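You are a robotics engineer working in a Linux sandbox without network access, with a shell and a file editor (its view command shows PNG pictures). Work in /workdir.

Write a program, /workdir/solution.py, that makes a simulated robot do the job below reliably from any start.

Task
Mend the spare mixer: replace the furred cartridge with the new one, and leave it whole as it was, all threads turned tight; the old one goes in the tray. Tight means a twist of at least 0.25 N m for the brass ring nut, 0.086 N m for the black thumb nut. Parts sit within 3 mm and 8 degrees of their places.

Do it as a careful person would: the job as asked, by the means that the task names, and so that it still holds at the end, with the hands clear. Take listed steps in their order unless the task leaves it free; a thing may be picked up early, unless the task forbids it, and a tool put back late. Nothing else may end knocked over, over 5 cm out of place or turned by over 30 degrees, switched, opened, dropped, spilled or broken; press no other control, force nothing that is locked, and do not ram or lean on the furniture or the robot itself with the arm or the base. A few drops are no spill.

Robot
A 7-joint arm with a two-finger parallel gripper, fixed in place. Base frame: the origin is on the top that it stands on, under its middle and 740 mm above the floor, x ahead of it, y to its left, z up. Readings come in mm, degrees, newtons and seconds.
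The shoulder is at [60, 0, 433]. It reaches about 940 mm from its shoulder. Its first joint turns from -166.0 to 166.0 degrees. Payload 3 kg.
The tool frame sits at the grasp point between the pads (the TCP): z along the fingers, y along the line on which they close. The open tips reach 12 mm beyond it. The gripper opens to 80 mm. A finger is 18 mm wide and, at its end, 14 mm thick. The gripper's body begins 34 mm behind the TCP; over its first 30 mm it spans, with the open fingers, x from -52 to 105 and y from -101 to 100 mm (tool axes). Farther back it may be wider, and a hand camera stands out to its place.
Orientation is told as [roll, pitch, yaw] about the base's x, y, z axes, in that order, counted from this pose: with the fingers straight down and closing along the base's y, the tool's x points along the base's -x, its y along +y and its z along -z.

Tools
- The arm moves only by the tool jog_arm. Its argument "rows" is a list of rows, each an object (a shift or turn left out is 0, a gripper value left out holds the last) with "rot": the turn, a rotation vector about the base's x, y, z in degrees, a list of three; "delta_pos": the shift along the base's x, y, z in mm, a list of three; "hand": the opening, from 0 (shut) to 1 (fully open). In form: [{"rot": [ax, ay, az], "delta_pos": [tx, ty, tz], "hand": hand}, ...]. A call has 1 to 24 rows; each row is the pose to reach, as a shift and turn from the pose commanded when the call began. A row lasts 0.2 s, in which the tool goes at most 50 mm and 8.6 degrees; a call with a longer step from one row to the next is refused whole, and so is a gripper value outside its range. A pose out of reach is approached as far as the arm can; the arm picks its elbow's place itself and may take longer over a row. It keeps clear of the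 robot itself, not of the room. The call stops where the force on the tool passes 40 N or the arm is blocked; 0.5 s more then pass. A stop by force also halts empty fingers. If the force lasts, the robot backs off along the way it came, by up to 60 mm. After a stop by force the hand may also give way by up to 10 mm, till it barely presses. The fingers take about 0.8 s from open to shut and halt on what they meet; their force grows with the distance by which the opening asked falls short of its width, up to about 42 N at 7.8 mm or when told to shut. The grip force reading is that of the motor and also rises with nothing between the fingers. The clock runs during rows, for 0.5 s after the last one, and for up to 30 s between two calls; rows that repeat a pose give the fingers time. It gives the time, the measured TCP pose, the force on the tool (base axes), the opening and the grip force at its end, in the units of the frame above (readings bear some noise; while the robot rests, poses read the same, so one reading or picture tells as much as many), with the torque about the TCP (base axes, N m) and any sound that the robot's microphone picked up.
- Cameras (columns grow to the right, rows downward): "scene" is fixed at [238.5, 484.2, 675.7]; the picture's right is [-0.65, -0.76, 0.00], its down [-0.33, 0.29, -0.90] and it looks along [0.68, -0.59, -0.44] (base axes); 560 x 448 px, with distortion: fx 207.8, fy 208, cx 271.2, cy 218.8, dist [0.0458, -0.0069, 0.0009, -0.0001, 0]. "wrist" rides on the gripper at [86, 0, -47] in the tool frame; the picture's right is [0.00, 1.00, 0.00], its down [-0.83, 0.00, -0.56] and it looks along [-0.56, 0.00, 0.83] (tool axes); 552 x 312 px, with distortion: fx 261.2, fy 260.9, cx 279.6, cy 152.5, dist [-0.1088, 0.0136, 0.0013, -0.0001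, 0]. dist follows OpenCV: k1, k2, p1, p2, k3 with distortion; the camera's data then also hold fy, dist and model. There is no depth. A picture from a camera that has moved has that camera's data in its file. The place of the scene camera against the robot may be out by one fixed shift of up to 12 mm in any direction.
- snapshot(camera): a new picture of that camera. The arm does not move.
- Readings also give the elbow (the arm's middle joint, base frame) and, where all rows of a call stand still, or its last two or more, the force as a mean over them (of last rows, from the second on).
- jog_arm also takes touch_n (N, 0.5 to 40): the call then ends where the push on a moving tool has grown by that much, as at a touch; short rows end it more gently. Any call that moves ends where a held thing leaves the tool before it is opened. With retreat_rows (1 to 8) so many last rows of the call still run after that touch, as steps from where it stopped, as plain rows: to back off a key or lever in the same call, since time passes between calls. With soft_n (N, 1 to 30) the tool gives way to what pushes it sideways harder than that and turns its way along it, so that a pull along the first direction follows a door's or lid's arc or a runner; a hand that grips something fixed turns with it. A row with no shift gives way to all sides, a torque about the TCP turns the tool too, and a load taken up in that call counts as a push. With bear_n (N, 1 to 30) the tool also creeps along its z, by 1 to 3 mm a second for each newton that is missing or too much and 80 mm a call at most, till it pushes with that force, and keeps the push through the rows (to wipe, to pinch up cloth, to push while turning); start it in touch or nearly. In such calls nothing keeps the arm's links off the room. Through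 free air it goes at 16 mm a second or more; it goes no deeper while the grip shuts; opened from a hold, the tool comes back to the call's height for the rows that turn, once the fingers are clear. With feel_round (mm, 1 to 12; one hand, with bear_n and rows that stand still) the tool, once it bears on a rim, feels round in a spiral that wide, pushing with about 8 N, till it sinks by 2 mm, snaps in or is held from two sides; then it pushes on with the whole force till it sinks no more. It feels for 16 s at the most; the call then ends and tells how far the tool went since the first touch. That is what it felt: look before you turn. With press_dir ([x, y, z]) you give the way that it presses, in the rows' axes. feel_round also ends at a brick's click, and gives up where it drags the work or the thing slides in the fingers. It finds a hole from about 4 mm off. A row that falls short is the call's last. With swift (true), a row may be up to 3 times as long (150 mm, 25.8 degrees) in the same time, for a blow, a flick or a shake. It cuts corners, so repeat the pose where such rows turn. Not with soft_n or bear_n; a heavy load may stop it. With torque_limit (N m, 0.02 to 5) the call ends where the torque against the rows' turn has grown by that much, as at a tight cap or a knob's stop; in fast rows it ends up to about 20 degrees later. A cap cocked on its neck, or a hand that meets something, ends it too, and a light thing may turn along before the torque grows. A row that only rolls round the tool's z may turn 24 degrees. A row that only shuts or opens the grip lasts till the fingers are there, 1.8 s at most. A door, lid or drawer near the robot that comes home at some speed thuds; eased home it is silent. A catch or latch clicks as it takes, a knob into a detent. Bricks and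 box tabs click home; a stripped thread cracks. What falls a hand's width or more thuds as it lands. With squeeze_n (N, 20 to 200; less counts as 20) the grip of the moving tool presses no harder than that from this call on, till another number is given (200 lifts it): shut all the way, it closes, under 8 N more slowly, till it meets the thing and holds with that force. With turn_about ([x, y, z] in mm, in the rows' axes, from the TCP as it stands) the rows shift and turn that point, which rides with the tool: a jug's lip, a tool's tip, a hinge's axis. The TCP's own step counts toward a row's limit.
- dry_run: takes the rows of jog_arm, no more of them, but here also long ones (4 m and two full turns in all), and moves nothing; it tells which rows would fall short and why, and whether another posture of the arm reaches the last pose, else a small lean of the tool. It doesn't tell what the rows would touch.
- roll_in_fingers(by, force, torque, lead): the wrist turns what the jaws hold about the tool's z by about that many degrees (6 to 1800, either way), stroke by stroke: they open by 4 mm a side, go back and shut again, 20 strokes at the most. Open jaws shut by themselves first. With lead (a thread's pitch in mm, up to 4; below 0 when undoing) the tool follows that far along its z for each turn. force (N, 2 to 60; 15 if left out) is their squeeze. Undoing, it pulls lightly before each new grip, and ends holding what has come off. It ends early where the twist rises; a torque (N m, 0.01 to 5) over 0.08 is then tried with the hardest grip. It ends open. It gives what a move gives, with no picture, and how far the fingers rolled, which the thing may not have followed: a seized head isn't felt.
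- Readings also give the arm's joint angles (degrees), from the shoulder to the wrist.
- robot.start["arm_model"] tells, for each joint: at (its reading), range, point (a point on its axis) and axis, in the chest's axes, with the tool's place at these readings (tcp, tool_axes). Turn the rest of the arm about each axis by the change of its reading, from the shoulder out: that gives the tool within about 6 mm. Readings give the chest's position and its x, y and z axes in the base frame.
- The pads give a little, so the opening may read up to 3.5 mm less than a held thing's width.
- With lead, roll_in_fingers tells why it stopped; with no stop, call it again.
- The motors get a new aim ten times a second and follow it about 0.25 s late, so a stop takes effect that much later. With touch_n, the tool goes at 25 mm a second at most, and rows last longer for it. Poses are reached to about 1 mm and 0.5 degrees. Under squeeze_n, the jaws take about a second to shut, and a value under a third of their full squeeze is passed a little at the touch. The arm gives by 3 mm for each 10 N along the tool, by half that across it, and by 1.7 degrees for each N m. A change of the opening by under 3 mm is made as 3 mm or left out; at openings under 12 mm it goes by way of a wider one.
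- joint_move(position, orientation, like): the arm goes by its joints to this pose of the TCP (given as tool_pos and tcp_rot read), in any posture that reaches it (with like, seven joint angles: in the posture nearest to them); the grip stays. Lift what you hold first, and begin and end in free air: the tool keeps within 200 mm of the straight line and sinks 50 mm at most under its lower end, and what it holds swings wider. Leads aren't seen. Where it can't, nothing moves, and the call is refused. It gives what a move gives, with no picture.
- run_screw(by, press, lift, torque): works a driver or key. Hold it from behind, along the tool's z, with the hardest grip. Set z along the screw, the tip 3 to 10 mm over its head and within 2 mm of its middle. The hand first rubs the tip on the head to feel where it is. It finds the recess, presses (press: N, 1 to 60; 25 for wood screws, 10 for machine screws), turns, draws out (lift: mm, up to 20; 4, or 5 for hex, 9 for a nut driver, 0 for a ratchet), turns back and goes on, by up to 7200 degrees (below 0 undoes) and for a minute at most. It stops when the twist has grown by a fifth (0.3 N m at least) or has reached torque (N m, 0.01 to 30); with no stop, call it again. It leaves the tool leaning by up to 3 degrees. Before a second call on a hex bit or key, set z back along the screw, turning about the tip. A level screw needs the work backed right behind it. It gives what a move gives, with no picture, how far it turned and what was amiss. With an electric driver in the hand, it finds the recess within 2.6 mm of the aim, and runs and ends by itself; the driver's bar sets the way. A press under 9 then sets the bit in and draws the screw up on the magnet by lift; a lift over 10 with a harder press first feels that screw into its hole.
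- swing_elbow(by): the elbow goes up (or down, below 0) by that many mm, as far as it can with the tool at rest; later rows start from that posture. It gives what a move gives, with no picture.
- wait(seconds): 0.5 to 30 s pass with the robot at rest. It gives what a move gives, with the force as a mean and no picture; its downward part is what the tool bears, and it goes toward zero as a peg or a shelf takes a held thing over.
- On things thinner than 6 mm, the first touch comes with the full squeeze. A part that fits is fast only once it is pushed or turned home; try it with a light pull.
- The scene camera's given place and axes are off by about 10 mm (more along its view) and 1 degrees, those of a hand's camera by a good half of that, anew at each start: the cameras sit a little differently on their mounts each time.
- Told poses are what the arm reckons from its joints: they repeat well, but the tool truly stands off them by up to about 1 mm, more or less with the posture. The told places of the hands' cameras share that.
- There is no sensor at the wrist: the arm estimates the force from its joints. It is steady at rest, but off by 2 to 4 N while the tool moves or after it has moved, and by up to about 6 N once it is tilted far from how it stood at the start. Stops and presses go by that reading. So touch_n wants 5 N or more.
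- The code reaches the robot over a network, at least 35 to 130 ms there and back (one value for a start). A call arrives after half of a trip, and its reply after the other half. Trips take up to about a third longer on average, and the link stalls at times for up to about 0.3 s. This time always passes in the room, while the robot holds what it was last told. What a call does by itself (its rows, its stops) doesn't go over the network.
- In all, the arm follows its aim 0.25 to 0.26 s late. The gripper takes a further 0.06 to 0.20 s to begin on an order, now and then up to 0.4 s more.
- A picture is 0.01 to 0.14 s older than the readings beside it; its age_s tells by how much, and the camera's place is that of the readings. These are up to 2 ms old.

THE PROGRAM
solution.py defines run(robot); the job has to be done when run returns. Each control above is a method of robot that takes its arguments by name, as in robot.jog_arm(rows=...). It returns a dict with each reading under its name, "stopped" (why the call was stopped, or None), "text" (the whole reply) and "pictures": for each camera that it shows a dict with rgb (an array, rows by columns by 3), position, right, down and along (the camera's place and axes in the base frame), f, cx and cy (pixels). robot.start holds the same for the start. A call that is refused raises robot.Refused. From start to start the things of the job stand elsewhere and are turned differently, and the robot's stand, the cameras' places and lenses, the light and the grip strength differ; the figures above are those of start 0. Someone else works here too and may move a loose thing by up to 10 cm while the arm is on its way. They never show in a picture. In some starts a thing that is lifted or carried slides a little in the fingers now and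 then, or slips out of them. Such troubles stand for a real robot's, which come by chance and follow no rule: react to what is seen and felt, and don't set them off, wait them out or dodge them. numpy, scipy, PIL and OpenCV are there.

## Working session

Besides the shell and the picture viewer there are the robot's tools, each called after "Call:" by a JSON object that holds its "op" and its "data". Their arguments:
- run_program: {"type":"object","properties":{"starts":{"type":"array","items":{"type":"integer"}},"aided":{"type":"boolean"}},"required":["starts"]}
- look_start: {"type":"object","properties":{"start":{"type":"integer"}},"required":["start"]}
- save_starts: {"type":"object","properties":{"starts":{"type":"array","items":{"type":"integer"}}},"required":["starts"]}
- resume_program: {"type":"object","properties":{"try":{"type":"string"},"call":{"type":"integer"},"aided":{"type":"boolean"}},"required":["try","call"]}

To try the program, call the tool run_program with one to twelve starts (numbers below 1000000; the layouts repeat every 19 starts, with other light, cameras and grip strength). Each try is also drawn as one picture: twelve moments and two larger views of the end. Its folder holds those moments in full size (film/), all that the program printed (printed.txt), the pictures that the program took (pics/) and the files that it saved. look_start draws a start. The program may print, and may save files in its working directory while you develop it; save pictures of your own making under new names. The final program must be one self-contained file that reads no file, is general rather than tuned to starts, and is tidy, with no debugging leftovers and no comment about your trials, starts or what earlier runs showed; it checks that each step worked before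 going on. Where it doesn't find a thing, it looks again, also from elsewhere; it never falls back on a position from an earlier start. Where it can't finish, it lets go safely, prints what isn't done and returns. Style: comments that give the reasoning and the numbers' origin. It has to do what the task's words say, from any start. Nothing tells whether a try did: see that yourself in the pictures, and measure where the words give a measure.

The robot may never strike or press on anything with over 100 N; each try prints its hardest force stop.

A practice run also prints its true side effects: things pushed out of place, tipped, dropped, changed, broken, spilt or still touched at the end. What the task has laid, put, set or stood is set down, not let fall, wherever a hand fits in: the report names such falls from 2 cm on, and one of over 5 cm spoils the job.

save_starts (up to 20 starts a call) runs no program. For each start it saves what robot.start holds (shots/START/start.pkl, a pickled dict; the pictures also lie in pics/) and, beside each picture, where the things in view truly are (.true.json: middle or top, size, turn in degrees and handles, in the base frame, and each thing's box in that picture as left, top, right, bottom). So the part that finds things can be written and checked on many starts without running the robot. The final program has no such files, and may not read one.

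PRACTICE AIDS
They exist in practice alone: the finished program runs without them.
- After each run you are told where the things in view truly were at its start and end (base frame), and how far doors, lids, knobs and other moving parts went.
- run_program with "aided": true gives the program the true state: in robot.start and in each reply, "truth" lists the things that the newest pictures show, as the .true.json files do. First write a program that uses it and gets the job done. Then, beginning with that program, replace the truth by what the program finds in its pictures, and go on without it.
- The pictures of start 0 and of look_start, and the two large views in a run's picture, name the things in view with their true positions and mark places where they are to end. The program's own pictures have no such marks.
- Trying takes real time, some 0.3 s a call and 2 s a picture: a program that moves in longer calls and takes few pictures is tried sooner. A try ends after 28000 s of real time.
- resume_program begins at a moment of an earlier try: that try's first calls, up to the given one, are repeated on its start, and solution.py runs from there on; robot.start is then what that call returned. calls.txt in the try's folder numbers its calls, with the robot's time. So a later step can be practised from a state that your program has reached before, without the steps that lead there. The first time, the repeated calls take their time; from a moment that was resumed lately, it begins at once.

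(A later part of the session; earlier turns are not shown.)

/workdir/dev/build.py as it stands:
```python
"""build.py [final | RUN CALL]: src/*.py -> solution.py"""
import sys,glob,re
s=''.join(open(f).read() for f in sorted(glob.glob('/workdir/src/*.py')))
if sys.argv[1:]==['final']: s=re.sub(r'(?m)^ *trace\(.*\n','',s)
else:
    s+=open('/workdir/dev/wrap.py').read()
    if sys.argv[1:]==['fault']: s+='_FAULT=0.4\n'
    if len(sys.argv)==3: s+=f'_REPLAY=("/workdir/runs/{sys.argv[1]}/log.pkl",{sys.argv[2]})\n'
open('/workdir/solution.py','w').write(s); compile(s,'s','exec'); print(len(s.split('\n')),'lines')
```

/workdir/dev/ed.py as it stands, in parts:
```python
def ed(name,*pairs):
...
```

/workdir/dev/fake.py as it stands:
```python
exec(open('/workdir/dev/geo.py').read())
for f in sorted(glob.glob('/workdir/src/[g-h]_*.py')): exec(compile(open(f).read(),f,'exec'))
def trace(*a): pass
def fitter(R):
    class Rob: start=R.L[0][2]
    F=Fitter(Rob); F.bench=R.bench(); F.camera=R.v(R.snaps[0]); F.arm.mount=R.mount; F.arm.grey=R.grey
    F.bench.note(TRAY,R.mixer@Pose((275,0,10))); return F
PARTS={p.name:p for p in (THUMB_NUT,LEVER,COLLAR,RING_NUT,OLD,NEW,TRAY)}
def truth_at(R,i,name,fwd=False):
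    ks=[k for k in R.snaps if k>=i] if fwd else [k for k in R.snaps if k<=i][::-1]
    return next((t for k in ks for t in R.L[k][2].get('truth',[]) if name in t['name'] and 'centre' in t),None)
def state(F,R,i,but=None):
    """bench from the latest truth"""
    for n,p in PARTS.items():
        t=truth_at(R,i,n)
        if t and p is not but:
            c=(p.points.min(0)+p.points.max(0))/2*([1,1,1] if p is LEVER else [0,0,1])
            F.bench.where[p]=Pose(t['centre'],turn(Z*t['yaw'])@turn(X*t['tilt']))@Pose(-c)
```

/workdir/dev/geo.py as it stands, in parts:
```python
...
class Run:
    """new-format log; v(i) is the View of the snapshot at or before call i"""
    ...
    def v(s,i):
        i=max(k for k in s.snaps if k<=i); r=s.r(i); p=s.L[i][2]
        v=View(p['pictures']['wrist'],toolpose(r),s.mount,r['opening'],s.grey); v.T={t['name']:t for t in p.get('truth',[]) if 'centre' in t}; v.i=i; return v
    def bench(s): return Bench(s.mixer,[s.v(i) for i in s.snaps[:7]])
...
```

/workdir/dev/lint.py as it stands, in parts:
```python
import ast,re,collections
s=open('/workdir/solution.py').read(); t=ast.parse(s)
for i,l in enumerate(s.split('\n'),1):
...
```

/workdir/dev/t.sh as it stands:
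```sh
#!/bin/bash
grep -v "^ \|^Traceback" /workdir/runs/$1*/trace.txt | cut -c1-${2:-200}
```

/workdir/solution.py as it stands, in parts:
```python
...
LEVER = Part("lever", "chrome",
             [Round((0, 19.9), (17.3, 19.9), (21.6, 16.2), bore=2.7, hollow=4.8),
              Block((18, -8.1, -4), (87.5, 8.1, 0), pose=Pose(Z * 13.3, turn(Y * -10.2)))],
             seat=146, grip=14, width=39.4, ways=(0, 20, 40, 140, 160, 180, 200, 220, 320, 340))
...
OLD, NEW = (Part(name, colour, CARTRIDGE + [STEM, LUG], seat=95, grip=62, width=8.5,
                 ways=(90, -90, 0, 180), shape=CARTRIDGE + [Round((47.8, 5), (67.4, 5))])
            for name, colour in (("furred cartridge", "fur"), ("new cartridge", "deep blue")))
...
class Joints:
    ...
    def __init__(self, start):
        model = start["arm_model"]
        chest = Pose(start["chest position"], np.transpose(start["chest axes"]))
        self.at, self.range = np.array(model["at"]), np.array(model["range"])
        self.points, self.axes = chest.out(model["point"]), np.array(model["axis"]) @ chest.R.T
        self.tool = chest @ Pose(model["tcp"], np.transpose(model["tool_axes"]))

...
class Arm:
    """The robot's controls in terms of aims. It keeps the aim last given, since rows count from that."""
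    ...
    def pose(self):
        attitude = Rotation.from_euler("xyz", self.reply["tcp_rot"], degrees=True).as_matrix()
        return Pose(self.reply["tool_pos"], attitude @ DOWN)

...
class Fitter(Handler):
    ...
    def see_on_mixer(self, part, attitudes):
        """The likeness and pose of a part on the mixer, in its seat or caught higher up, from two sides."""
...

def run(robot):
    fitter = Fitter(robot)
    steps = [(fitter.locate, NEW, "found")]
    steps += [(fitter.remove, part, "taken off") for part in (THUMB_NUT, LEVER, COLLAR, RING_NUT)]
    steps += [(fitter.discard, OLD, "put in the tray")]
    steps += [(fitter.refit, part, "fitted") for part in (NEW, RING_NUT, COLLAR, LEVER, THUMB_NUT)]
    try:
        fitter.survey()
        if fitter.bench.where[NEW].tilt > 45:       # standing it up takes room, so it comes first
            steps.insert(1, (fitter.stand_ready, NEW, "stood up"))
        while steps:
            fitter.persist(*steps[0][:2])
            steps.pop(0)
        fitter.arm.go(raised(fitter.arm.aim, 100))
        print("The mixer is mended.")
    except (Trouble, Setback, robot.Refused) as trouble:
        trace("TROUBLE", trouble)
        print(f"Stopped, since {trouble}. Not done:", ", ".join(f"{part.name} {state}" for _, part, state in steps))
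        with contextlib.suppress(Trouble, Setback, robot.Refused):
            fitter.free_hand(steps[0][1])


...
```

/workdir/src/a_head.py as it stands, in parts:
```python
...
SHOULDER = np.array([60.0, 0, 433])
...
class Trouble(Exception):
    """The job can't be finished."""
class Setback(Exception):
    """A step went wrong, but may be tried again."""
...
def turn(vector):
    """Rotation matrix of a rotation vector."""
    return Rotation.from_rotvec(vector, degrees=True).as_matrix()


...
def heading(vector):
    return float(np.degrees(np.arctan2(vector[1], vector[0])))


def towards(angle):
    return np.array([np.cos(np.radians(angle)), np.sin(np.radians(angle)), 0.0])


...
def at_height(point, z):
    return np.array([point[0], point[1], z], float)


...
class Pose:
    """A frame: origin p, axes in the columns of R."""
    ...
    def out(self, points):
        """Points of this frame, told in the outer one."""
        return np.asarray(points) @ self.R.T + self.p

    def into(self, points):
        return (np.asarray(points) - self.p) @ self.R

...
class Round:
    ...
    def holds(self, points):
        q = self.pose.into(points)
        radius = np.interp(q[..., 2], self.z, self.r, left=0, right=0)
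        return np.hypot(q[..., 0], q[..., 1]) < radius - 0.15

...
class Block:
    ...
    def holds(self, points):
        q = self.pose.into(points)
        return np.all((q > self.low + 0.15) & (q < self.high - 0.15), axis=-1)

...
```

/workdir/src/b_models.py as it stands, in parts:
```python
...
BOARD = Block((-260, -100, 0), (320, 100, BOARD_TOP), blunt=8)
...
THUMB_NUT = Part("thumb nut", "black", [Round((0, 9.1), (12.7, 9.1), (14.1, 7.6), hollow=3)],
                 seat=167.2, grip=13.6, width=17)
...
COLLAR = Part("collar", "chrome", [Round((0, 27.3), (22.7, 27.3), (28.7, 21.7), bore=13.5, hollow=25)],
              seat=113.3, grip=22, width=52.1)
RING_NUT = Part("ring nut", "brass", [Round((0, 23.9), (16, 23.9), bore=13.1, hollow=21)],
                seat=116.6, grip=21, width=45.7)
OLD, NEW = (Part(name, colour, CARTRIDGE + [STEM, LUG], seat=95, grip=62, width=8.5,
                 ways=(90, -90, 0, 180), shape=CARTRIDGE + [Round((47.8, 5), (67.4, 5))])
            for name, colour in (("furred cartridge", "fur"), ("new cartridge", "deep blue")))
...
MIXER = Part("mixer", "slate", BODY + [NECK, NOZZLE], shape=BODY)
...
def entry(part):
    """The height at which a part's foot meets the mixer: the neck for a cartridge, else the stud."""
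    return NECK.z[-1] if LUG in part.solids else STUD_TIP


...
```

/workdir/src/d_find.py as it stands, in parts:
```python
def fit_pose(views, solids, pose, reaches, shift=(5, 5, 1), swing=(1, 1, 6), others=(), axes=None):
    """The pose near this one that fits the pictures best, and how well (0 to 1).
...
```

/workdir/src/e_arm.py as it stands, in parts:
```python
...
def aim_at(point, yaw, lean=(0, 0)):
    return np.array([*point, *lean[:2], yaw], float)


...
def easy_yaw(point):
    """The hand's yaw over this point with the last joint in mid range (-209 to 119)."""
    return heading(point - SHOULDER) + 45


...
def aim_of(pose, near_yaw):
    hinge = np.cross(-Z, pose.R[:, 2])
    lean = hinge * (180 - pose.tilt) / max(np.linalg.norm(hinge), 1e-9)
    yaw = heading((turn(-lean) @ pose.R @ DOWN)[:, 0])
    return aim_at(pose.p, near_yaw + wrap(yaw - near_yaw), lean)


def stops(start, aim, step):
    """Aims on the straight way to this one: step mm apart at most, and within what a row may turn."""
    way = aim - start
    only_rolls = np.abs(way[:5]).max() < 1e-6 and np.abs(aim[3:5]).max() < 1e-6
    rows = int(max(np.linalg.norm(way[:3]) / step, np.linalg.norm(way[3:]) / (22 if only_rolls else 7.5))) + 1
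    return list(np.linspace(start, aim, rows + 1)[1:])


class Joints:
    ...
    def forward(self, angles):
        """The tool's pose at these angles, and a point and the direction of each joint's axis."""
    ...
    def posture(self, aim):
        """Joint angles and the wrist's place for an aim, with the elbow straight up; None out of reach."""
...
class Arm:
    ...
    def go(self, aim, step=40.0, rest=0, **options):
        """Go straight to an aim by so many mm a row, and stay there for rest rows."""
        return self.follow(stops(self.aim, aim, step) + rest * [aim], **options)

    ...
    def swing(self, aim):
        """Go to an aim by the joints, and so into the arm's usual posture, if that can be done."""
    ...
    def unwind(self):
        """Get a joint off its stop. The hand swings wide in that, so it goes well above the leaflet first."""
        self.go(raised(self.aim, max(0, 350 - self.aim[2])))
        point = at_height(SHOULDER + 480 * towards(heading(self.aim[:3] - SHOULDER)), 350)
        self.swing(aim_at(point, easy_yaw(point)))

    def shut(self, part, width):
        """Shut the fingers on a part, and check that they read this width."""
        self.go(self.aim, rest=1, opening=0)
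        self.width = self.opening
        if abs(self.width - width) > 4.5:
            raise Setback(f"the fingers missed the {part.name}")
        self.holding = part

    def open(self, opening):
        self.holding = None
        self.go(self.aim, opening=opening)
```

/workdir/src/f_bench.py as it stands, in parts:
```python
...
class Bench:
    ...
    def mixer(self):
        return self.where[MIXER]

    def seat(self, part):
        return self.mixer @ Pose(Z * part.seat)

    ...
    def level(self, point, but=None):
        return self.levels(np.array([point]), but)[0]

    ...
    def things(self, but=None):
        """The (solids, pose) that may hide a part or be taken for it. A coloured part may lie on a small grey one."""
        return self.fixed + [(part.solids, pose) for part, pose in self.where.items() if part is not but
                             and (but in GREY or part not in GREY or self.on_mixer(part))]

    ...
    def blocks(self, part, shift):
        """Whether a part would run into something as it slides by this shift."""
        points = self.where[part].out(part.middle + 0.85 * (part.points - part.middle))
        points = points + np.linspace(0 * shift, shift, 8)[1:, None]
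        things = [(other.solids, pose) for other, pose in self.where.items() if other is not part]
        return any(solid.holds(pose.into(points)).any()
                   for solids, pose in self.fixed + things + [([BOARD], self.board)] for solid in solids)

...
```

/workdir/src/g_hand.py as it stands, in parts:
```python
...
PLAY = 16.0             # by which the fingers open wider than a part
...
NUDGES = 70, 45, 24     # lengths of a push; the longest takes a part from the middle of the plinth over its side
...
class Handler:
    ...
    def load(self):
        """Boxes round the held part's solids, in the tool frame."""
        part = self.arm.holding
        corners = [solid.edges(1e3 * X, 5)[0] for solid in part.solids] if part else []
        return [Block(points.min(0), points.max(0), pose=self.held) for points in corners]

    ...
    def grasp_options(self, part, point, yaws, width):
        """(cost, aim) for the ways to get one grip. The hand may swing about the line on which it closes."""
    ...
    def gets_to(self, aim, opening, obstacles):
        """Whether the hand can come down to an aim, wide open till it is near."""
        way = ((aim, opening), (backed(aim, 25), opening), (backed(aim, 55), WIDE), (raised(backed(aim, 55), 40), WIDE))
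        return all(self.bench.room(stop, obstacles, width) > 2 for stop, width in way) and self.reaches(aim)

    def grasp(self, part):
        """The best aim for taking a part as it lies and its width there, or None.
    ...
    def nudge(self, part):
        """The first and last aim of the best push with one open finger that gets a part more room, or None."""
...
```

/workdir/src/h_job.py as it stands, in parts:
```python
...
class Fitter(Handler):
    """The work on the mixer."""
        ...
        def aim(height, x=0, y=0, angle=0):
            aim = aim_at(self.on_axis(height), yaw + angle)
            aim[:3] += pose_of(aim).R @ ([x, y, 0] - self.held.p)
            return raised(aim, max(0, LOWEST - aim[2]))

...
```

View /workdir/v/a.png

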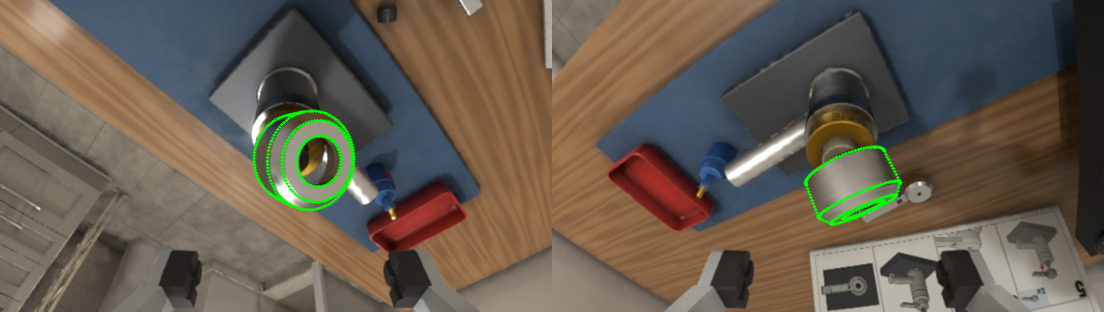

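```bash
cd /workdir && cat > /tmp/p3.py <<'E'
exec(open('/workdir/dev/fake.py').read())
import time
R=Run('028_start142'); F=fitter(R); state(F,R,126,COLLAR); b=F.bench; part=COLLAR
for p in (OLD,RING_NUT): b.where[p]=b.seat(p)
views=[R.v(122),R.v(126)]; others=b.things(COLLAR)
for tl,st,off,reach in (((10,25,50,75),60,30,(16,12,8,5,3,2)),((10,25,40,55,75),30,0,(8,5,3,2)),((10,25,40,55,75),30,15,(8,5,3,2)),((10,33,48,75),30,15,(16,12,8,5,3,2)),((10,33,48,75),45,22,(16,12,8,5,3,2))):
    t=time.time()
    A=turn([np.zeros(3)]+[tilt*towards(w) for tilt in tl for w in range(off,360,st)])
    G=[Pose(b.mixer.out(Z*z),b.mixer.R@a) for z in np.arange(part.seat,entry(part)+3,6) for a in A]
    S=sorted((fit_pose(views,part.solids,g,reach,(3,3,3),(3,3,5),others) for g in G),key=second)[::-1]
    print(tl,st,off,reach,len(G),[round(s,2) for _,s in S[:8]],'%.0fs'%(time.time()-t))
E
python /tmp/p3.py
```

```text
(10, 25, 50, 75) 60 30 (16, 12, 8, 5, 3, 2) 275 [0.4, 0.38, 0.38, 0.38, 0.37, 0.36, 0.36, 0.36] 20s
(10, 25, 40, 55, 75) 30 0 (8, 5, 3, 2) 671 [0.84, 0.83, 0.82, 0.43, 0.41, 0.41, 0.38, 0.38] 27s
(10, 25, 40, 55, 75) 30 15 (8, 5, 3, 2) 671 [0.41, 0.4, 0.39, 0.39, 0.38, 0.37, 0.37, 0.37] 23s
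(10, 33, 48, 75) 30 15 (16, 12, 8, 5, 3, 2) 539 [0.83, 0.63, 0.47, 0.44, 0.42, 0.41, 0.41, 0.4] 33s
(10, 33, 48, 75) 45 22 (16, 12, 8, 5, 3, 2) 363 [0.43, 0.42, 0.41, 0.41, 0.4, 0.39, 0.38, 0.38] 27s
```

```bash
cd /workdir && cat > /tmp/p4.py <<'E'
exec(open('/workdir/dev/fake.py').read())
import time
# replay a whole logged run offline to get the exact bench state at its end
class Stop(Exception): pass
def replay(run,upto):
    L=Run(run).L; n=[0]
    class Rob:
        start=L[0][2]
        class Refused(Exception): pass
        def __getattr__(s,name):
            def call(**kw):
                n[0]+=1
                if n[0]>upto: raise Stop
                a,k,r=L[n[0]]; assert a==name,(n,a,name)
                if isinstance(r,str): raise Rob.Refused(r)
                return r
            return call
    keep=[]; init=Fitter.__init__
    def ini(s,r): init(s,r); keep.append(s)
    Fitter.__init__=ini
    try: globals()['run'](Rob())
    except Stop: pass
    Fitter.__init__=init
    return keep[0]
for r,c,part in (('028_start151',86,THUMB_NUT),('028_start146',272,RING_NUT)):
    F=replay(r,c); b=F.bench
    pickle.dump({p.name:(q.p,q.R) for p,q in b.where.items()},open(f'/tmp/where_{r}','wb'))
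    print(r,b.mixer.into(b.where[part].p),b.where[part].tilt,b.where[part].out(part.points)[:,2].min())
    print([(a,l) for a in range(0,360,15) for l in NUDGES if not b.blocks(part,l*towards(b.mixer.yaw+a))])
E
python /tmp/p4.py; dev/t.sh 028_start146 200 | tail -12
```

```text
Setback: the thumb nut has slipped out of the fingers.
Stopped, since the hand can't get at the thumb nut. Not done: thumb nut taken off, lever taken off, collar taken off, ring nut taken off, furred cartridge put in the tray, new cartridge fitted, ring nut fitted, collar fitted, lever fitted, thumb nut fitted
028_start151 [-69.8574909   19.64881315  12.59338096] 39.94637941952151 7.031995144854607
[]
Setback: the thumb nut has slipped out of the fingers.
Setback: the lever has slipped out of the fingers.
Setback: the collar has slipped out of the fingers.
Setback: the ring nut has slipped out of the fingers.
Setback: the new cartridge has slipped out of the fingers.
028_start146 [161.701661   131.56160743  26.72574642] 123.69826430264644 -1.90123788370056
[(0, 70), (15, 70), (30, 70), (345, 70), (345, 45)]
254 493s lower new cartridge (0 0 0) 109.70 (-0.40 -1.50 1.50) [0.23 0.37 -1.30 0.00 -0.00 0.10]
256 495s press 168.60 164.10 (-1.30 -2.00 12.10) None
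257 496s press 164.90 157.98 (-2.70 -1.90 17.50) None
258 497s press 160.20 153.48 (-3.80 -1.80 15.80) None
259 498s press 156.70 148.47 (-3.70 -3.50 18.80) None
260 500s press 156.70 144.36 (-6.60 -6.90 31.00) None
263 501s hold new cartridge 0.60 0.08 free 0.69 [1.04 -0.01 0.37] 2.87 False
269 511s confirm mixer 0.66 1 [0.12 0.30 -0.00] -0.08
273 516s confirm mixer 0.65 1 [0.01 0.51 -0.00] -0.51
274 516s seated new cartridge 0.70 (1 1) [0.80 0.72 -0.75] 0.34 3.08
274 516s TROUBLE the hand can't get at the ring nut
275 518s END cpu 69.65
```

```bash
cd /workdir && python - <<'E'
import sys; sys.path.insert(0,'/workdir/dev'); from ed import ed
ed('f',('''        """Whether a part would run into something as it slides by this shift."""''','''    def props_up'''),
'''        """Whether a part would run into something as it slides by this shift, deeper than it may seem to be now."""
        points = self.where[part].out(part.middle + 0.85 * (part.points - part.middle))
        points = points + np.linspace(0 * shift, shift, 8)[:, None]
        things = [(other.solids, pose) for other, pose in self.where.items() if other is not part]
        sunk = sum(solid.holds(pose.into(points)).sum(1)
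                   for solids, pose in self.fixed + things + [([BOARD], self.board)] for solid in solids)
        return sunk.max() > 1.3 * sunk[0]

''')
ed('g','''        hands = list(itertools.product((0, -0.6, 0.6)''','''        floor = np.fmax(bulk[:, 2].min(), bench.level(middle))
        hands = list(itertools.product((0, -0.6, 0.6)''',
'at_height(middle, bulk[:, 2].min() + 4 + abs(swing) / 10)','at_height(middle, floor + 4 + abs(swing) / 10)',
'''raise Trouble(f"the hand can't get at''','''raise Setback(f"the hand can't get at''',
'''            for _, aim in sorted(self.grasp_options(part, point, yaws, width), key=first):
                if self.gets_to(aim, width + PLAY, obstacles):
                    return aim, width
''','''            aims = (aim for _, aim in sorted(self.grasp_options(part, point, yaws, width), key=first)
                    if self.gets_to(aim, width + PLAY, obstacles))
            if best := list(itertools.islice(aims, 8)):
                return min(best, key=self.arm.joints.awkward), width
''')
ed('e',('''    def unwind(self):''','''    def shut('''),
'''    def unwind(self):
        """Get the wrist off its stops. The hand swings wide in that, so it first rises well above the leaflet."""
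        for _ in np.arange(self.aim[2], 350, 40):
            angles = np.array(self.reply["joint angles"])
            angles[4:] = np.clip(angles[4:], *(self.joints.range[4:] + (40, -40)).T)
            self.go(aim_of(Pose(self.aim[:3] + 40 * Z, self.joints.forward(angles)[0].R), self.aim[5]))
        point = at_height(SHOULDER + 480 * towards(heading(self.aim[:3] - SHOULDER)), 350)
        self.swing(aim_at(point, easy_yaw(point)))

''')
ed('h','''guess, (8, 5, 3, 2), (3, 3, 3), (3, 3, 5), others)''','''guess, (12, 8, 5, 3, 2), (3, 3, 3), (3, 3, 5), others)''',
'for tilt in (10, 25, 50, 75) for way in range(30, 360, 60)]','for tilt in range(10, 80, 13) for way in range(0, 360, 20)]')
E
cat dev/ed.py; grep -n "def props_up" -B3 src/f_bench.py; grep -n "def shut" -B3 src/e_arm.py
python - <<'E'
s=open('/tmp/p4.py').read(); open('/workdir/dev/replay.py','w').write(s[:s.index("for r,c,part")])
E
cat > /tmp/p5.py <<'E'
exec(open('/workdir/dev/fake.py').read())
for r,part in (('028_start151',THUMB_NUT),('028_start146',RING_NUT)):
    F=fitter(Run(r)); b=F.bench
    for n,(p,R_) in pickle.load(open(f'/tmp/where_{r}','rb')).items(): b.where[{**PARTS,'mixer':MIXER}[n]]=Pose(p,R_)
    print(F.grasp(part),F.nudge(part))
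E
python /tmp/p5.py; sed -i 's/^for tl,st,off,reach in .*/for tl,st,off,reach in [(range(10,80,13),20,o,(12,8,5,3,2)) for o in (0,10)]:/' /tmp/p3.py; python /tmp/p3.py
```

```text
def ed(name,*pairs):
    import glob
    p=glob.glob(f'/workdir/src/{name}_*.py')[0]; s=open(p).read()
    for a,b in zip(pairs[::2],pairs[1::2]):
        if isinstance(a,tuple):
            i=s.index(a[0]); j=s.index(a[1],i+1) if a[1] else len(s); s=s[:i]+b+s[j:]
        else:
            assert s.count(a)==1,(s.count(a),a); s=s.replace(a,b)
    open(p,'w').write(s)
145-                   for solids, pose in self.fixed + things + [([BOARD], self.board)] for solid in solids)
146-        return sunk.max() > 1.3 * sunk[0]
147-
148:    def props_up(self, part, pose):
214-        point = at_height(SHOULDER + 480 * towards(heading(self.aim[:3] - SHOULDER)), 350)
215-        self.swing(aim_at(point, easy_yaw(point)))
216-
217:    def shut(self, part, width):
None (array([253.36921604, 387.70233781,  27.27631145,  19.31839851,
         5.17682132, 105.00130621]), array([185.75482125, 369.5834632 ,  27.27631145,  19.31839851,
         5.17682132, 105.00130621]))
None (array([290.67352681, 535.14506668,  16.        ,  -0.        ,
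        -0.        , 150.12019281]), array([311.48326387, 523.18869418,  16.        ,   0.        ,
         0.        , 150.12019281]))
range(10, 80, 13) 20 0 (12, 8, 5, 3, 2) 1199 [0.84, 0.84, 0.67, 0.49, 0.44, 0.44, 0.44, 0.44] 73s
range(10, 80, 13) 20 10 (12, 8, 5, 3, 2) 1199 [0.83, 0.83, 0.83, 0.83, 0.44, 0.43, 0.43, 0.43] 73s
```

```bash
cd /workdir && cat > dev/n1.py <<'E'
"""recover's look on the mixer, offline with the current grid"""
exec(open('/workdir/dev/fake.py').read())
import re
from multiprocessing import Pool
def one(a):
    run,c,name,old=a; R=Run(run); F=fitter(R); b=F.bench; part=PARTS[name]
    order=[OLD,RING_NUT,COLLAR,LEVER,THUMB_NUT]
    for q in order[order.index(OLD if part is NEW else part):]: del b.where[q]
    sn=[k for k in R.snaps if k<=c]; views=[R.v(sn[-3]),R.v(sn[-1])]
    F.go_over_mixer=lambda *a:None; F.arm.look=lambda:views.pop(0)
    tilts=[tilt*towards(way) for tilt in range(10,80,13) for way in range(0,360,20)]
    like,pose=F.see_on_mixer(part,turn([np.zeros(3),*tilts])); t=truth_at(R,sn[-3],name,True)
    return f"{run[:3]}_{run[9:]} {c} {name} old {old} new {like:.2f} {b.mixer.into(pose.out(part.middle)).round()} {pose.tilt:.0f} | true {t and b.mixer.into(t['centre']).round()} {t and t['tilt']}"
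jobs=[]
for d in sorted(glob.glob('/workdir/runs/02[2-8]_*/trace.txt')):
    T=open(d).read().split('\n')
    for i,l in enumerate(T):
        m=re.match(r'(\d+) \S+ seated ([a-z ]+) (\S+) \((\S+) (\S+)\)',l)
        if m and any('SETBACK' in x for x in T[i-4:i]): jobs.append((d.split('/')[-2],int(m[1]),m[2],round(float(m[3])*max(float(m[4]),float(m[5])),2)))
print(len(jobs),flush=True)
for s in Pool(2).imap(one,jobs): print(s,flush=True)
E
(OMP_NUM_THREADS=1 python dev/n1.py > /tmp/n1.txt 2>&1 &) ; cat > /tmp/u.py <<'E'
import glob
s=''.join(open(f).read() for f in sorted(glob.glob('/workdir/src/[a-e]*.py')))+'''
def run(robot):
    import pickle
    first_=dict(robot.start)
    class R0:
        start=START; Refused=robot.Refused
        def __getattr__(s,n):
            def call(**k):
                r=getattr(robot,n)(**k); print(n,r['tool_pos'],r['joint angles'],'out of reach' in r['text'],r['stopped']); return r
            return call
    arm=Arm(R0()); arm.reply=first_; arm.aim=arm.at
    arm.unwind()
'''
import pickle,re
st={k:v for k,v in pickle.load(open('/workdir/runs/028_start145/log.pkl','rb'))[0][2].items() if k in('arm_model','chest position','chest axes','tcp_rot','tool_pos','joint angles')}
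open('/workdir/solution.py','w').write(s+'START='+repr(st)+'\n')
E
python /tmp/u.py
```

```text
(no output)
```

Call:
{"op": "resume_program", "data": {"try": "028_start145", "call": 301, "aided": true}}

```text
start 145: the program ran to its end; ended at 541 s after 7 calls; force stops 0; side effects: mixer nut is still touched; picture: runs/029_start145/film.png
truly, at the start (base frame, mm): new cartridge middle [439.0, 595.0, 16.0], turned 86.0 degrees; chrome tap lever middle [290.0, 453.0, 161.0], turned 90.0 degrees; chrome collar middle [290.0, 420.0, 127.0], turned 90.0 degrees
truly, at the end (base frame, mm): new cartridge middle [290.0, 422.0, 135.0], turned 90.0 degrees; brass ring nut middle [249.0, 244.0, 202.0], turned 74.0 degrees; chrome collar middle [349.0, 602.0, 37.0], turned 75.0 degrees; black thumb nut middle [351.0, 260.0, 17.0], turned 68.0 degrees; furred cartridge middle [311.0, 694.0, 54.0], turned 90.0 degrees; spare mixer middle [290.0, 452.0, 67.0], turned 90.0 degrees; tap parts board middle [290.0, 450.0, 5.0], turned 90.0 degrees
jog_arm [243.4, 242.6, 155.2] [131.8, 25.0, -53.7, 158.0, 138.9, 7.4, -193.3] False None
jog_arm [243.9, 242.2, 195.2] [132.0, 10.9, -57.1, 158.6, 132.5, -4.8, -184.8] False None
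jog_arm [243.4, 242.5, 213.8] [151.4, 0.8, -86.5, 156.5, 148.5, -7.8, -209.9] True None
jog_arm [244.5, 243.3, 213.6] [151.4, 0.4, -86.9, 156.5, 148.1, -7.6, -209.9] True None
jog_arm [244.2, 243.8, 213.6] [151.2, 0.6, -85.9, 156.7, 146.8, -7.6, -207.3] True None
jog_arm [244.1, 244.3, 213.7] [151.1, 0.3, -86.5, 156.5, 148.1, -7.4, -209.3] True None
```

```bash
cd /workdir && cat > solution.py <<'E'
def run(robot):
    def jm(p,o,like):
        try: r=robot.joint_move(position=p,orientation=o,like=like); print('ok',p,r['tool_pos'],r['joint angles'],r['stopped']); return True
        except robot.Refused as e: print(p,o,e)
    r=robot.start; print(r['tool_pos'],r['tcp_rot'],r['joint angles'])
    for k in range(3):
        for p,o,like in (([350,380,350],[0,0,98],[53,0,0,130,0,50,-45]),([350,380,350],[0,0,125],[53,0,0,130,0,50,-70]),([244,242,350],[0,0,125],[53,-20,0,150,0,50,-70]),([244,242,250],[-9,39,124],[53,-20,0,150,0,50,-70]),([300,300,250],[0,0,125],[53,0,0,150,0,20,-70])):
            if jm(p,o,like): return
        r=robot.jog_arm(rows=[{"delta_pos":[0,0,10*i],"rot":[4*i,-3*i,0]} for i in (1,2,3)]); print(r['tool_pos'],r['tcp_rot'],r['joint angles'])
E
```

```text
(no output)
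```

Call:
{"op": "resume_program", "data": {"try": "028_start145", "call": 301}}

```text
start 145: the program ran to its end; ended at 539 s after 18 calls; force stops 0; side effects: mixer nut is still touched; picture: runs/030_start145/film.png
truly, at the start (base frame, mm): new cartridge middle [439.0, 595.0, 16.0], turned 86.0 degrees; chrome tap lever middle [290.0, 453.0, 161.0], turned 90.0 degrees; chrome collar middle [290.0, 420.0, 127.0], turned 90.0 degrees
truly, at the end (base frame, mm): new cartridge middle [290.0, 422.0, 135.0], turned 90.0 degrees; brass ring nut middle [253.0, 236.0, 158.0], turned 61.0 degrees; chrome collar middle [349.0, 602.0, 37.0], turned 75.0 degrees; black thumb nut middle [351.0, 260.0, 17.0], turned 68.0 degrees; furred cartridge middle [311.0, 694.0, 54.0], turned 90.0 degrees; tray top [310.0, 694.0, 14.0], turned -23.0 degrees; spare mixer middle [290.0, 452.0, 67.0], turned 90.0 degrees; tap parts board middle [290.0, 450.0, 5.0], turned 90.0 degrees
[243.9, 242.0, 115.1] [-8.9, 39.3, 123.6] [109.5, 51.3, -29.1, 127.1, 164.1, -32.7, -206.3]
[350, 380, 350] [0, 0, 98] it found no way there; nothing moved
[350, 380, 350] [0, 0, 125] it found no way there; nothing moved
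[244, 242, 350] [0, 0, 125] it found no way there; nothing moved
[244, 242, 250] [-9, 39, 124] it found no way there; nothing moved
[300, 300, 250] [0, 0, 125] it found no way there; nothing moved
[243.2, 242.2, 145.0] [-25.6, 33.0, 114.1] [123.3, 46.2, -34.6, 138.2, 152.2, -24.7, -180.9]
[350, 380, 350] [0, 0, 98] it found no way there; nothing moved
[350, 380, 350] [0, 0, 125] it found no way there; nothing moved
[244, 242, 350] [0, 0, 125] it found no way there; nothing moved
[244, 242, 250] [-9, 39, 124] it found no way there; nothing moved
[300, 300, 250] [0, 0, 125] it found no way there; nothing moved
[244.1, 242.0, 165.2] [-35.5, 27.8, 109.0] [120.2, 38.5, -22.8, 150.5, 115.3, -28.4, -132.2]
[350, 380, 350] [0, 0, 98] it found no way there; nothing moved
[350, 380, 350] [0, 0, 125] it found no way there; nothing moved
[244, 242, 350] [0, 0, 125] it found no way there; nothing moved
[244, 242, 250] [-9, 39, 124] it found no way there; nothing moved
[300, 300, 250] [0, 0, 125] it found no way there; nothing moved
[244.2, 242.0, 165.1] [-35.4, 27.8, 109.0] [120.2, 38.6, -22.8, 150.5, 115.4, -28.4, -132.3]
```

```bash
cd /workdir && python - <<'E'
import sys; sys.path.insert(0,'/workdir/dev'); from ed import ed
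ed('e',('''    def unwind(self):''','''        point = at_height(SHOULDER + 480'''),
'''    def unwind(self):
        """Get back into the usual posture. The hand swings wide in that, so it first rises well above the leaflet.

        There is no such way from a wrist that has flipped over, so its bend is meanwhile led round to the front.
        """
        for _ in range(8):
            angles = np.array(self.reply["joint angles"])
            back = np.clip(angles[4], -25, 25)
            angles[4:] = angles[4] - back, max(angles[5], 20), angles[6] + back
            point = self.aim[:3] + Z * np.clip(350 - self.aim[2], 0, 60)
            self.go(aim_of(Pose(point, self.joints.forward(angles)[0].R), self.aim[5]))
''')
E
python /tmp/u.py; cat /tmp/n1.txt
```

```text
49
022_100 78 thumb nut old 0.2 new 0.08 [ 10.   4. 160.] 78 | true [-114.   -4.   17.] 0
022_102 433 thumb nut old 0.26 new 0.09 [ -7.  -2. 172.] 10 | true [-33. 275.   7.] 180
022_103 74 thumb nut old 0.2 new 0.41 [ 10.   3. 160.] 79 | true [-69.  -1.  17.] 0
022_92 71 thumb nut old 0.3 new 0.38 [  9.   6. 159.] 79 | true [-79.   2.  17.] 0
022_94 74 thumb nut old 0.88 new 0.89 [ -0.  -0. 177.] 2 | true [ -0.  -0. 176.] 0
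022_95 130 collar old 0.33 new 0.37 [  2.   1. 112.] 21 | true [169. -60.  81.] 126
022_95 267 ring nut old 0.16 new 0.29 [  3.   1. 108.] 44 | true [ -0.  -1. 125.] 0
022_95 499 thumb nut old 0.08 new 0.32 [ 11.   2. 159.] 79 | true [  9. 123.   9.] 90
022_96 95 thumb nut old 0.32 new 0.28 [ 12.   2. 158.] 79 | true [52. 51. 42.] 0
023_102 393 lever old 0.3 new 0.39 [ -7.  -1. 184.] 47 | true [ 48. 140.  10.] 175
023_104 96 lever old 0.9 new 0.90 [  0.  -1. 157.] 3 | true [ 34.   0. 160.] 3
023_104 180 ring nut old 0.29 new 0.17 [ -3.  -0. 182.] 51 | true [  4. 142.  18.] 150
023_104 233 new cartridge old 0.1 new 0.12 [ -7.   7. 136.] 37 | true [24. 50. 75.] 0
023_107 131 collar old 0.33 new 0.30 [  5. -15. 173.] 58 | true [ 16. 134.  14.] 0
023_107 309 ring nut old 0.2 new 0.25 [ -3.   0. 111.] 12 | true [ 34. 109.  29.] 146
023_109 68 thumb nut old 0.18 new 0.21 [ 12.   1. 159.] 77 | true [-71.  -1.  17.] 0
023_109 231 new cartridge old 0.05 new 0.03 [-12.  11. 144.] 35 | true [ 71. -51.  75.] 0
023_92 75 thumb nut old 0.23 new 0.28 [ 10.   3. 159.] 78 | true [-52.   1.  42.] 180
023_96 306 ring nut old 0.29 new 0.06 [ -1.  -9. 174.] 59 | true [-134.    1.   18.] 180
023_96 337 furred cartridge old 0.4 new 0.59 [  5.  -1. 142.] 15 | true [ 10.  -1. 155.] 15
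024_104 78 thumb nut old 0.2 new 0.36 [ 10.   4. 161.] 78 | true [ 1. 56. 42.] 0
024_104 128 lever old 0.44 new 0.46 [ -2.   8. 184.] 47 | true [ 46. 144.  15.] 0
024_104 225 ring nut old 0.24 new 0.61 [ -6.  12. 154.] 56 | true [  5. 128.   8.] 180
024_104 458 collar old 0.3 new 0.25 [  1. -12. 159.] 51 | true [24. 52. 49.] 0
024_110 72 thumb nut old 0.15 new 0.15 [ -6.  -1. 170.] 24 | true [-105.  173.    7.] 0
024_111 78 thumb nut old 0.46 new 0.31 [  7.   9. 159.] 78 | true [-75.  -2.  17.] 0
024_112 115 lever old 0.37 new 0.49 [ -1. -11. 181.] 59 | true [-49.  22.  39.] 18
024_112 166 collar old 0.39 new 0.26 [ -8. -10. 172.] 50 | true [107. 120.  19.] 165
024_112 369 new cartridge old 0.09 new 0.09 [ -5.  -7. 136.] 26 | true [ 46. -83.  50.] 0
024_112 512 collar old 0.37 new 0.38 [  1.  -1. 120.] 10 | true [ -86. -144.   14.] 0
024_112 667 thumb nut old 0.55 new 0.70 [  8. -10. 158.] 78 | true [-81.  -4.  17.] 0
024_114 180 collar old 0.39 new 0.37 [  2.  -2. 120.] 11 | true [ 16. 158.  14.] 180
024_92 163 ring nut old 0.27 new 0.30 [  3.  -5. 106.] 51 | true [-33. 163.   8.] 180
024_92 291 new cartridge old 0.15 new 0.22 [ -9.   9. 139.] 38 | true [13. 91. 50.] 0
024_92 470 collar old 0.32 new 0.38 [  2.  -1. 110.] 22 | true [ 80. -53.  49.] 0
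024_92 617 thumb nut old 0.39 new 0.36 [ 11.   2. 160.] 78 | true [-73.  -3.  17.] 0
024_94 95 lever old 0.31 new 0.48 [ -7. -11. 182.] 59 | true [ 25. -70.  41.] 90
024_96 120 thumb nut old 0.21 new 0.24 [ 10.   3. 160.] 78 | true [49. 50. 42.] 0
025_117 158 ring nut old 0.88 new 0.90 [  0.   0. 128.] 2 | true [ -1.   0. 129.] 0
025_119 379 thumb nut old 0.35 new 0.31 [ 11.   3. 159.] 78 | true [-92.  -9.  17.] 0
028_142 79 thumb nut old 0.04 new 0.07 [ 10.   5. 159.] 78 | true [ 13. 120.   9.] 86
```

Call:
{"op": "resume_program", "data": {"try": "028_start145", "call": 301}}

```text
start 145: the program ran to its end; ended at 542 s after 9 calls; force stops 0; side effects: mixer nut is still touched; picture: runs/031_start145/film.png
truly, at the start (base frame, mm): new cartridge middle [439.0, 595.0, 16.0], turned 86.0 degrees; chrome tap lever middle [290.0, 453.0, 161.0], turned 90.0 degrees; chrome collar middle [290.0, 420.0, 127.0], turned 90.0 degrees
truly, at the end (base frame, mm): new cartridge middle [290.0, 422.0, 135.0], turned 90.0 degrees; chrome tap lever middle [125.0, 592.0, 15.0], turned 88.0 degrees; brass ring nut middle [240.0, 250.0, 236.0], turned 90.0 degrees; chrome collar middle [349.0, 602.0, 37.0], turned 75.0 degrees; furred cartridge middle [311.0, 694.0, 54.0], turned 90.0 degrees; tray top [310.0, 694.0, 14.0], turned -23.0 degrees; spare mixer middle [290.0, 452.0, 67.0], turned 90.0 degrees; tap parts board middle [290.0, 450.0, 5.0], turned 90.0 degrees
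jog_arm [243.2, 242.4, 175.2] [131.5, 8.7, -66.0, 162.7, 134.7, 11.8, -204.0] False None
jog_arm [243.8, 242.5, 234.6] [132.0, -37.3, -75.0, 162.2, 111.8, -22.6, -201.6] False None
jog_arm [243.2, 242.0, 246.1] [129.3, -56.9, -78.0, 161.9, 108.4, -32.7, -208.6] True None
jog_arm [242.8, 243.1, 246.9] [128.7, -57.9, -78.1, 161.9, 108.5, -32.5, -209.4] True None
jog_arm [241.5, 243.3, 246.7] [128.3, -59.2, -78.3, 162.3, 107.7, -32.6, -209.2] True None
jog_arm [240.9, 244.8, 248.1] [128.0, -59.9, -78.3, 162.3, 107.9, -32.5, -209.7] True None
jog_arm [239.8, 244.8, 248.3] [127.3, -61.1, -78.1, 163.1, 106.4, -32.5, -209.0] True None
jog_arm [238.8, 245.9, 248.1] [127.1, -61.6, -78.3, 163.2, 106.3, -32.0, -209.2] True None
```

```bash
cd /workdir && python - <<'E'
import sys; sys.path.insert(0,'/workdir/dev'); from ed import ed
ed('e',('''        for _ in range(8):
            angles = np.array(self.reply''','''    def shut('''),
'''        goal = at_height(SHOULDER + 480 * towards(heading(self.aim[:3] - SHOULDER)), 350)
        for _ in range(8):
            angles = np.array(self.reply["joint angles"])
            back = np.clip(angles[4], -25, 25)
            angles[4:] = angles[4] - back, max(angles[5], 20), angles[6] + back
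            point = self.aim[:3] + np.clip(goal - self.aim[:3], -30, (30, 30, 60))
            self.go(aim_of(Pose(point, self.joints.forward(angles)[0].R), self.aim[5]), touch_n=15)
        self.swing(aim_at(goal, easy_yaw(goal)))

''')
E
python /tmp/u.py; tail -9 /tmp/n1.txt
```

```text
024_94 95 lever old 0.31 new 0.48 [ -7. -11. 182.] 59 | true [ 25. -70.  41.] 90
024_96 120 thumb nut old 0.21 new 0.24 [ 10.   3. 160.] 78 | true [49. 50. 42.] 0
025_117 158 ring nut old 0.88 new 0.90 [  0.   0. 128.] 2 | true [ -1.   0. 129.] 0
025_119 379 thumb nut old 0.35 new 0.31 [ 11.   3. 159.] 78 | true [-92.  -9.  17.] 0
028_142 79 thumb nut old 0.04 new 0.07 [ 10.   5. 159.] 78 | true [ 13. 120.   9.] 86
028_142 126 collar old 0.36 new 0.83 [ -1.  14. 155.] 41 | true [ -1.  14. 155.] 40
028_143 158 ring nut old 0.23 new 0.13 [  6.   8. 163.] 52 | true None None
028_144 280 new cartridge old 0.02 new 0.02 [-11.  15. 148.] 36 | true [-728. -590. -723.] 90
028_147 213 furred cartridge old 0.22 new 0.24 [ -6.   7. 137.] 38 | true [ 25. 135.  17.] 110
```

Call:
{"op": "resume_program", "data": {"try": "028_start145", "call": 301}}

```text
start 145: the program ran to its end; ended at 553 s after 9 calls; force stops 0; side effects: mixer nut is still touched; picture: runs/032_start145/film.png
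truly, at the start (base frame, mm): new cartridge middle [439.0, 595.0, 16.0], turned 86.0 degrees; chrome tap lever middle [290.0, 453.0, 161.0], turned 90.0 degrees; chrome collar middle [290.0, 420.0, 127.0], turned 90.0 degrees
truly, at the end (base frame, mm): new cartridge middle [290.0, 422.0, 135.0], turned 90.0 degrees; chrome tap lever middle [125.0, 592.0, 15.0], turned 88.0 degrees; brass ring nut middle [351.0, 378.0, 337.0], turned 47.0 degrees; chrome collar middle [349.0, 602.0, 37.0], turned 75.0 degrees; furred cartridge middle [311.0, 694.0, 54.0], turned 90.0 degrees; tray top [310.0, 694.0, 14.0], turned -23.0 degrees; spare mixer middle [290.0, 452.0, 67.0], turned 90.0 degrees; tap parts board middle [290.0, 450.0, 5.0], turned 90.0 degrees
jog_arm [273.3, 272.3, 175.2] [104.8, 10.3, -41.7, 156.4, 128.9, 10.3, -200.2] False None
jog_arm [303.6, 301.5, 234.8] [94.9, -5.8, -40.7, 161.1, 67.6, 13.3, -150.2] False None
jog_arm [333.6, 331.8, 295.2] [79.3, -9.9, -32.8, 153.0, 25.0, 31.5, -114.2] False None
jog_arm [350.5, 361.6, 349.7] [73.0, -10.7, -23.1, 144.2, 1.3, 41.0, -86.8] False None
jog_arm [350.1, 383.2, 349.7] [73.8, -7.7, -21.9, 141.3, 2.0, 41.0, -85.5] False None
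jog_arm [350.6, 382.2, 349.7] [73.5, -7.8, -21.4, 141.5, 0.2, 40.8, -83.6] False None
jog_arm [350.5, 382.4, 349.7] [73.5, -7.8, -21.4, 141.5, 0.2, 40.8, -83.6] False None
jog_arm [350.5, 382.4, 349.7] [73.5, -7.8, -21.4, 141.5, 0.2, 40.8, -83.6] False None
joint_move [350.1, 382.1, 349.9] [52.7, -5.3, 0.2, 137.8, -0.2, 47.5, -45.0] False None
```

```bash
cd /workdir && python - <<'E'
import sys; sys.path.insert(0,'/workdir/dev'); from ed import ed
ed('e','''        for _ in range(8):
            angles = np.array(self.reply''','''        for _ in range(6):
            angles = np.array(self.reply''')
ed('h','''            tilts = [tilt * towards(way) for tilt in range(10, 80, 13) for way in range(0, 360, 20)]
''','''            steepest = 80 if part in (LEVER, COLLAR, RING_NUT) else 25      # those can hang on the stud's tip
            tilts = [tilt * towards(way) for tilt in range(10, steepest, 13) for way in range(0, 360, 20)]
''','if like < 0.65:','if like < 0.72:')
E
python dev/build.py 028_start142 115
```

```text
2050 lines
```

Call:
{"op": "resume_program", "data": {"try": "028_start142", "call": 115, "aided": true}}

```text
start 142: the program ran to its end; ended at 927 s after 392 calls; force stops 1, the hardest at 48 N; side effects: none; picture: runs/033_start142/film.png
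truly, at the start (base frame, mm): new cartridge middle [137.0, 584.0, 50.0], turned -155.0 degrees; chrome tap lever middle [140.0, 453.0, 161.0], turned 90.0 degrees; chrome collar middle [140.0, 420.0, 127.0], turned 90.0 degrees; black thumb nut middle [140.0, 420.0, 174.0], turned 90.0 degrees; tray top [140.0, 695.0, 14.0], turned 90.0 degrees; spare mixer middle [140.0, 451.0, 67.0], turned 90.0 degrees; tap parts board middle [140.0, 450.0, 5.0], turned 90.0 degrees
truly, at the end (base frame, mm): chrome tap lever middle [141.0, 455.0, 161.0], turned 89.0 degrees; chrome collar middle [141.0, 421.0, 127.0], turned 85.0 degrees; black thumb nut middle [141.0, 421.0, 174.0], turned -91.0 degrees; furred cartridge middle [140.0, 697.0, 54.0], turned 90.0 degrees; tray top [140.0, 695.0, 14.0], turned 90.0 degrees; spare mixer middle [141.0, 452.0, 67.0], turned 90.0 degrees; tap parts board middle [140.0, 450.0, 5.0], turned 90.0 degrees; tray middle [140.0, 695.0, 24.0], turned 90.0 degrees; tap leaflet middle [-243.0, 429.0, 133.0], turned 75.0 degrees
Setback: the thumb nut has slipped out of the fingers.
Setback: the collar has slipped out of the fingers.
Setback: the lever isn't where it was.
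The mixer is mended.
507 927s END cpu 181.73
```

```bash
cd /workdir && python dev/build.py 028_start146 274
```

```text
2050 lines
```

Call:
{"op": "resume_program", "data": {"try": "028_start146", "call": 274, "aided": true}}

```text
start 146: the program ran to its end; ended at 1334 s after 378 calls; force stops 0; side effects: none; picture: runs/034_start146/film.png
truly, at the start (base frame, mm): new cartridge middle [571.0, 394.0, 40.0], turned -156.0 degrees; chrome tap lever middle [349.0, 363.0, 161.0], turned 45.0 degrees; chrome collar middle [325.0, 339.0, 127.0], turned 45.0 degrees; black thumb nut middle [325.0, 339.0, 174.0], turned 45.0 degrees; tray top [520.0, 534.0, 14.0], turned 45.0 degrees; spare mixer middle [347.0, 362.0, 67.0], turned 45.0 degrees
truly, at the end (base frame, mm): chrome tap lever middle [351.0, 362.0, 161.0], turned 42.0 degrees; chrome collar middle [325.0, 340.0, 127.0], turned 137.0 degrees; black thumb nut middle [325.0, 340.0, 174.0], turned 139.0 degrees; furred cartridge middle [523.0, 535.0, 54.0], turned 45.0 degrees; tray top [520.0, 534.0, 14.0], turned 45.0 degrees; spare mixer middle [348.0, 362.0, 67.0], turned 45.0 degrees; tap parts board middle [347.0, 361.0, 5.0], turned 45.0 degrees; tray middle [520.0, 534.0, 24.0], turned 45.0 degrees
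Setback: the thumb nut has slipped out of the fingers.
Setback: the lever has slipped out of the fingers.
Setback: the collar has slipped out of the fingers.
Setback: the ring nut has slipped out of the fingers.
Setback: the new cartridge has slipped out of the fingers.
Setback: the collar isn't where it was.
The mixer is mended.
652 1334s END cpu 207.35
```

```bash
cd /workdir && python dev/build.py 028_start151 86
```

```text
2050 lines
```

Call:
{"op": "resume_program", "data": {"try": "028_start151", "call": 86, "aided": true}}

```text
start 151: the program ran to its end; ended at 1075 s after 489 calls; force stops 0; side effects: none; picture: runs/035_start151/film.png
truly, at the start (base frame, mm): new cartridge middle [413.0, 645.0, 40.0], turned 180.0 degrees; chrome tap lever middle [290.0, 503.0, 161.0], turned 90.0 degrees; chrome collar middle [290.0, 470.0, 127.0], turned 90.0 degrees; black thumb nut middle [290.0, 470.0, 174.0], turned 90.0 degrees; tray top [290.0, 745.0, 14.0], turned 90.0 degrees; spare mixer middle [290.0, 501.0, 67.0], turned 90.0 degrees; tap parts board middle [290.0, 500.0, 5.0], turned 90.0 degrees
truly, at the end (base frame, mm): chrome tap lever middle [291.0, 504.0, 161.0], turned 91.0 degrees; chrome collar middle [291.0, 470.0, 127.0], turned 91.0 degrees; black thumb nut middle [291.0, 470.0, 174.0], turned -100.0 degrees; furred cartridge middle [292.0, 747.0, 54.0], turned 90.0 degrees; tray top [291.0, 745.0, 14.0], turned 90.0 degrees; spare mixer middle [291.0, 502.0, 67.0], turned 90.0 degrees; tap parts board middle [290.0, 500.0, 5.0], turned 90.0 degrees; tray middle [291.0, 745.0, 24.0], turned 90.0 degrees
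Setback: the thumb nut has slipped out of the fingers.
Setback: the thumb nut isn't where it was.
Setback: the lever has slipped out of the fingers.
Setback: the lever isn't where it was.
Setback: the lever has slipped out of the fingers.
The mixer is mended.
575 1075s END cpu 156.91
```

```bash
cd /workdir && python - <<'E'
import sys; sys.path.insert(0,'/workdir/dev'); from ed import ed
ed('f','''        harm = 1 + tops / 6 + np.maximum(0, 180 - self.to_edge) / 25
''','''        harm = 1 + tops / 6 + np.maximum(0, 180 - self.to_edge) / 25
        # Nearer to the shoulder than this, the arm folds up.
        harm += np.maximum(0, 370 - np.linalg.norm((self.cells - SHOULDER)[..., :2], axis=-1)) / 10
''')
E
python dev/build.py fault && cp -r src old/src_036
```

```text
2052 lines
```

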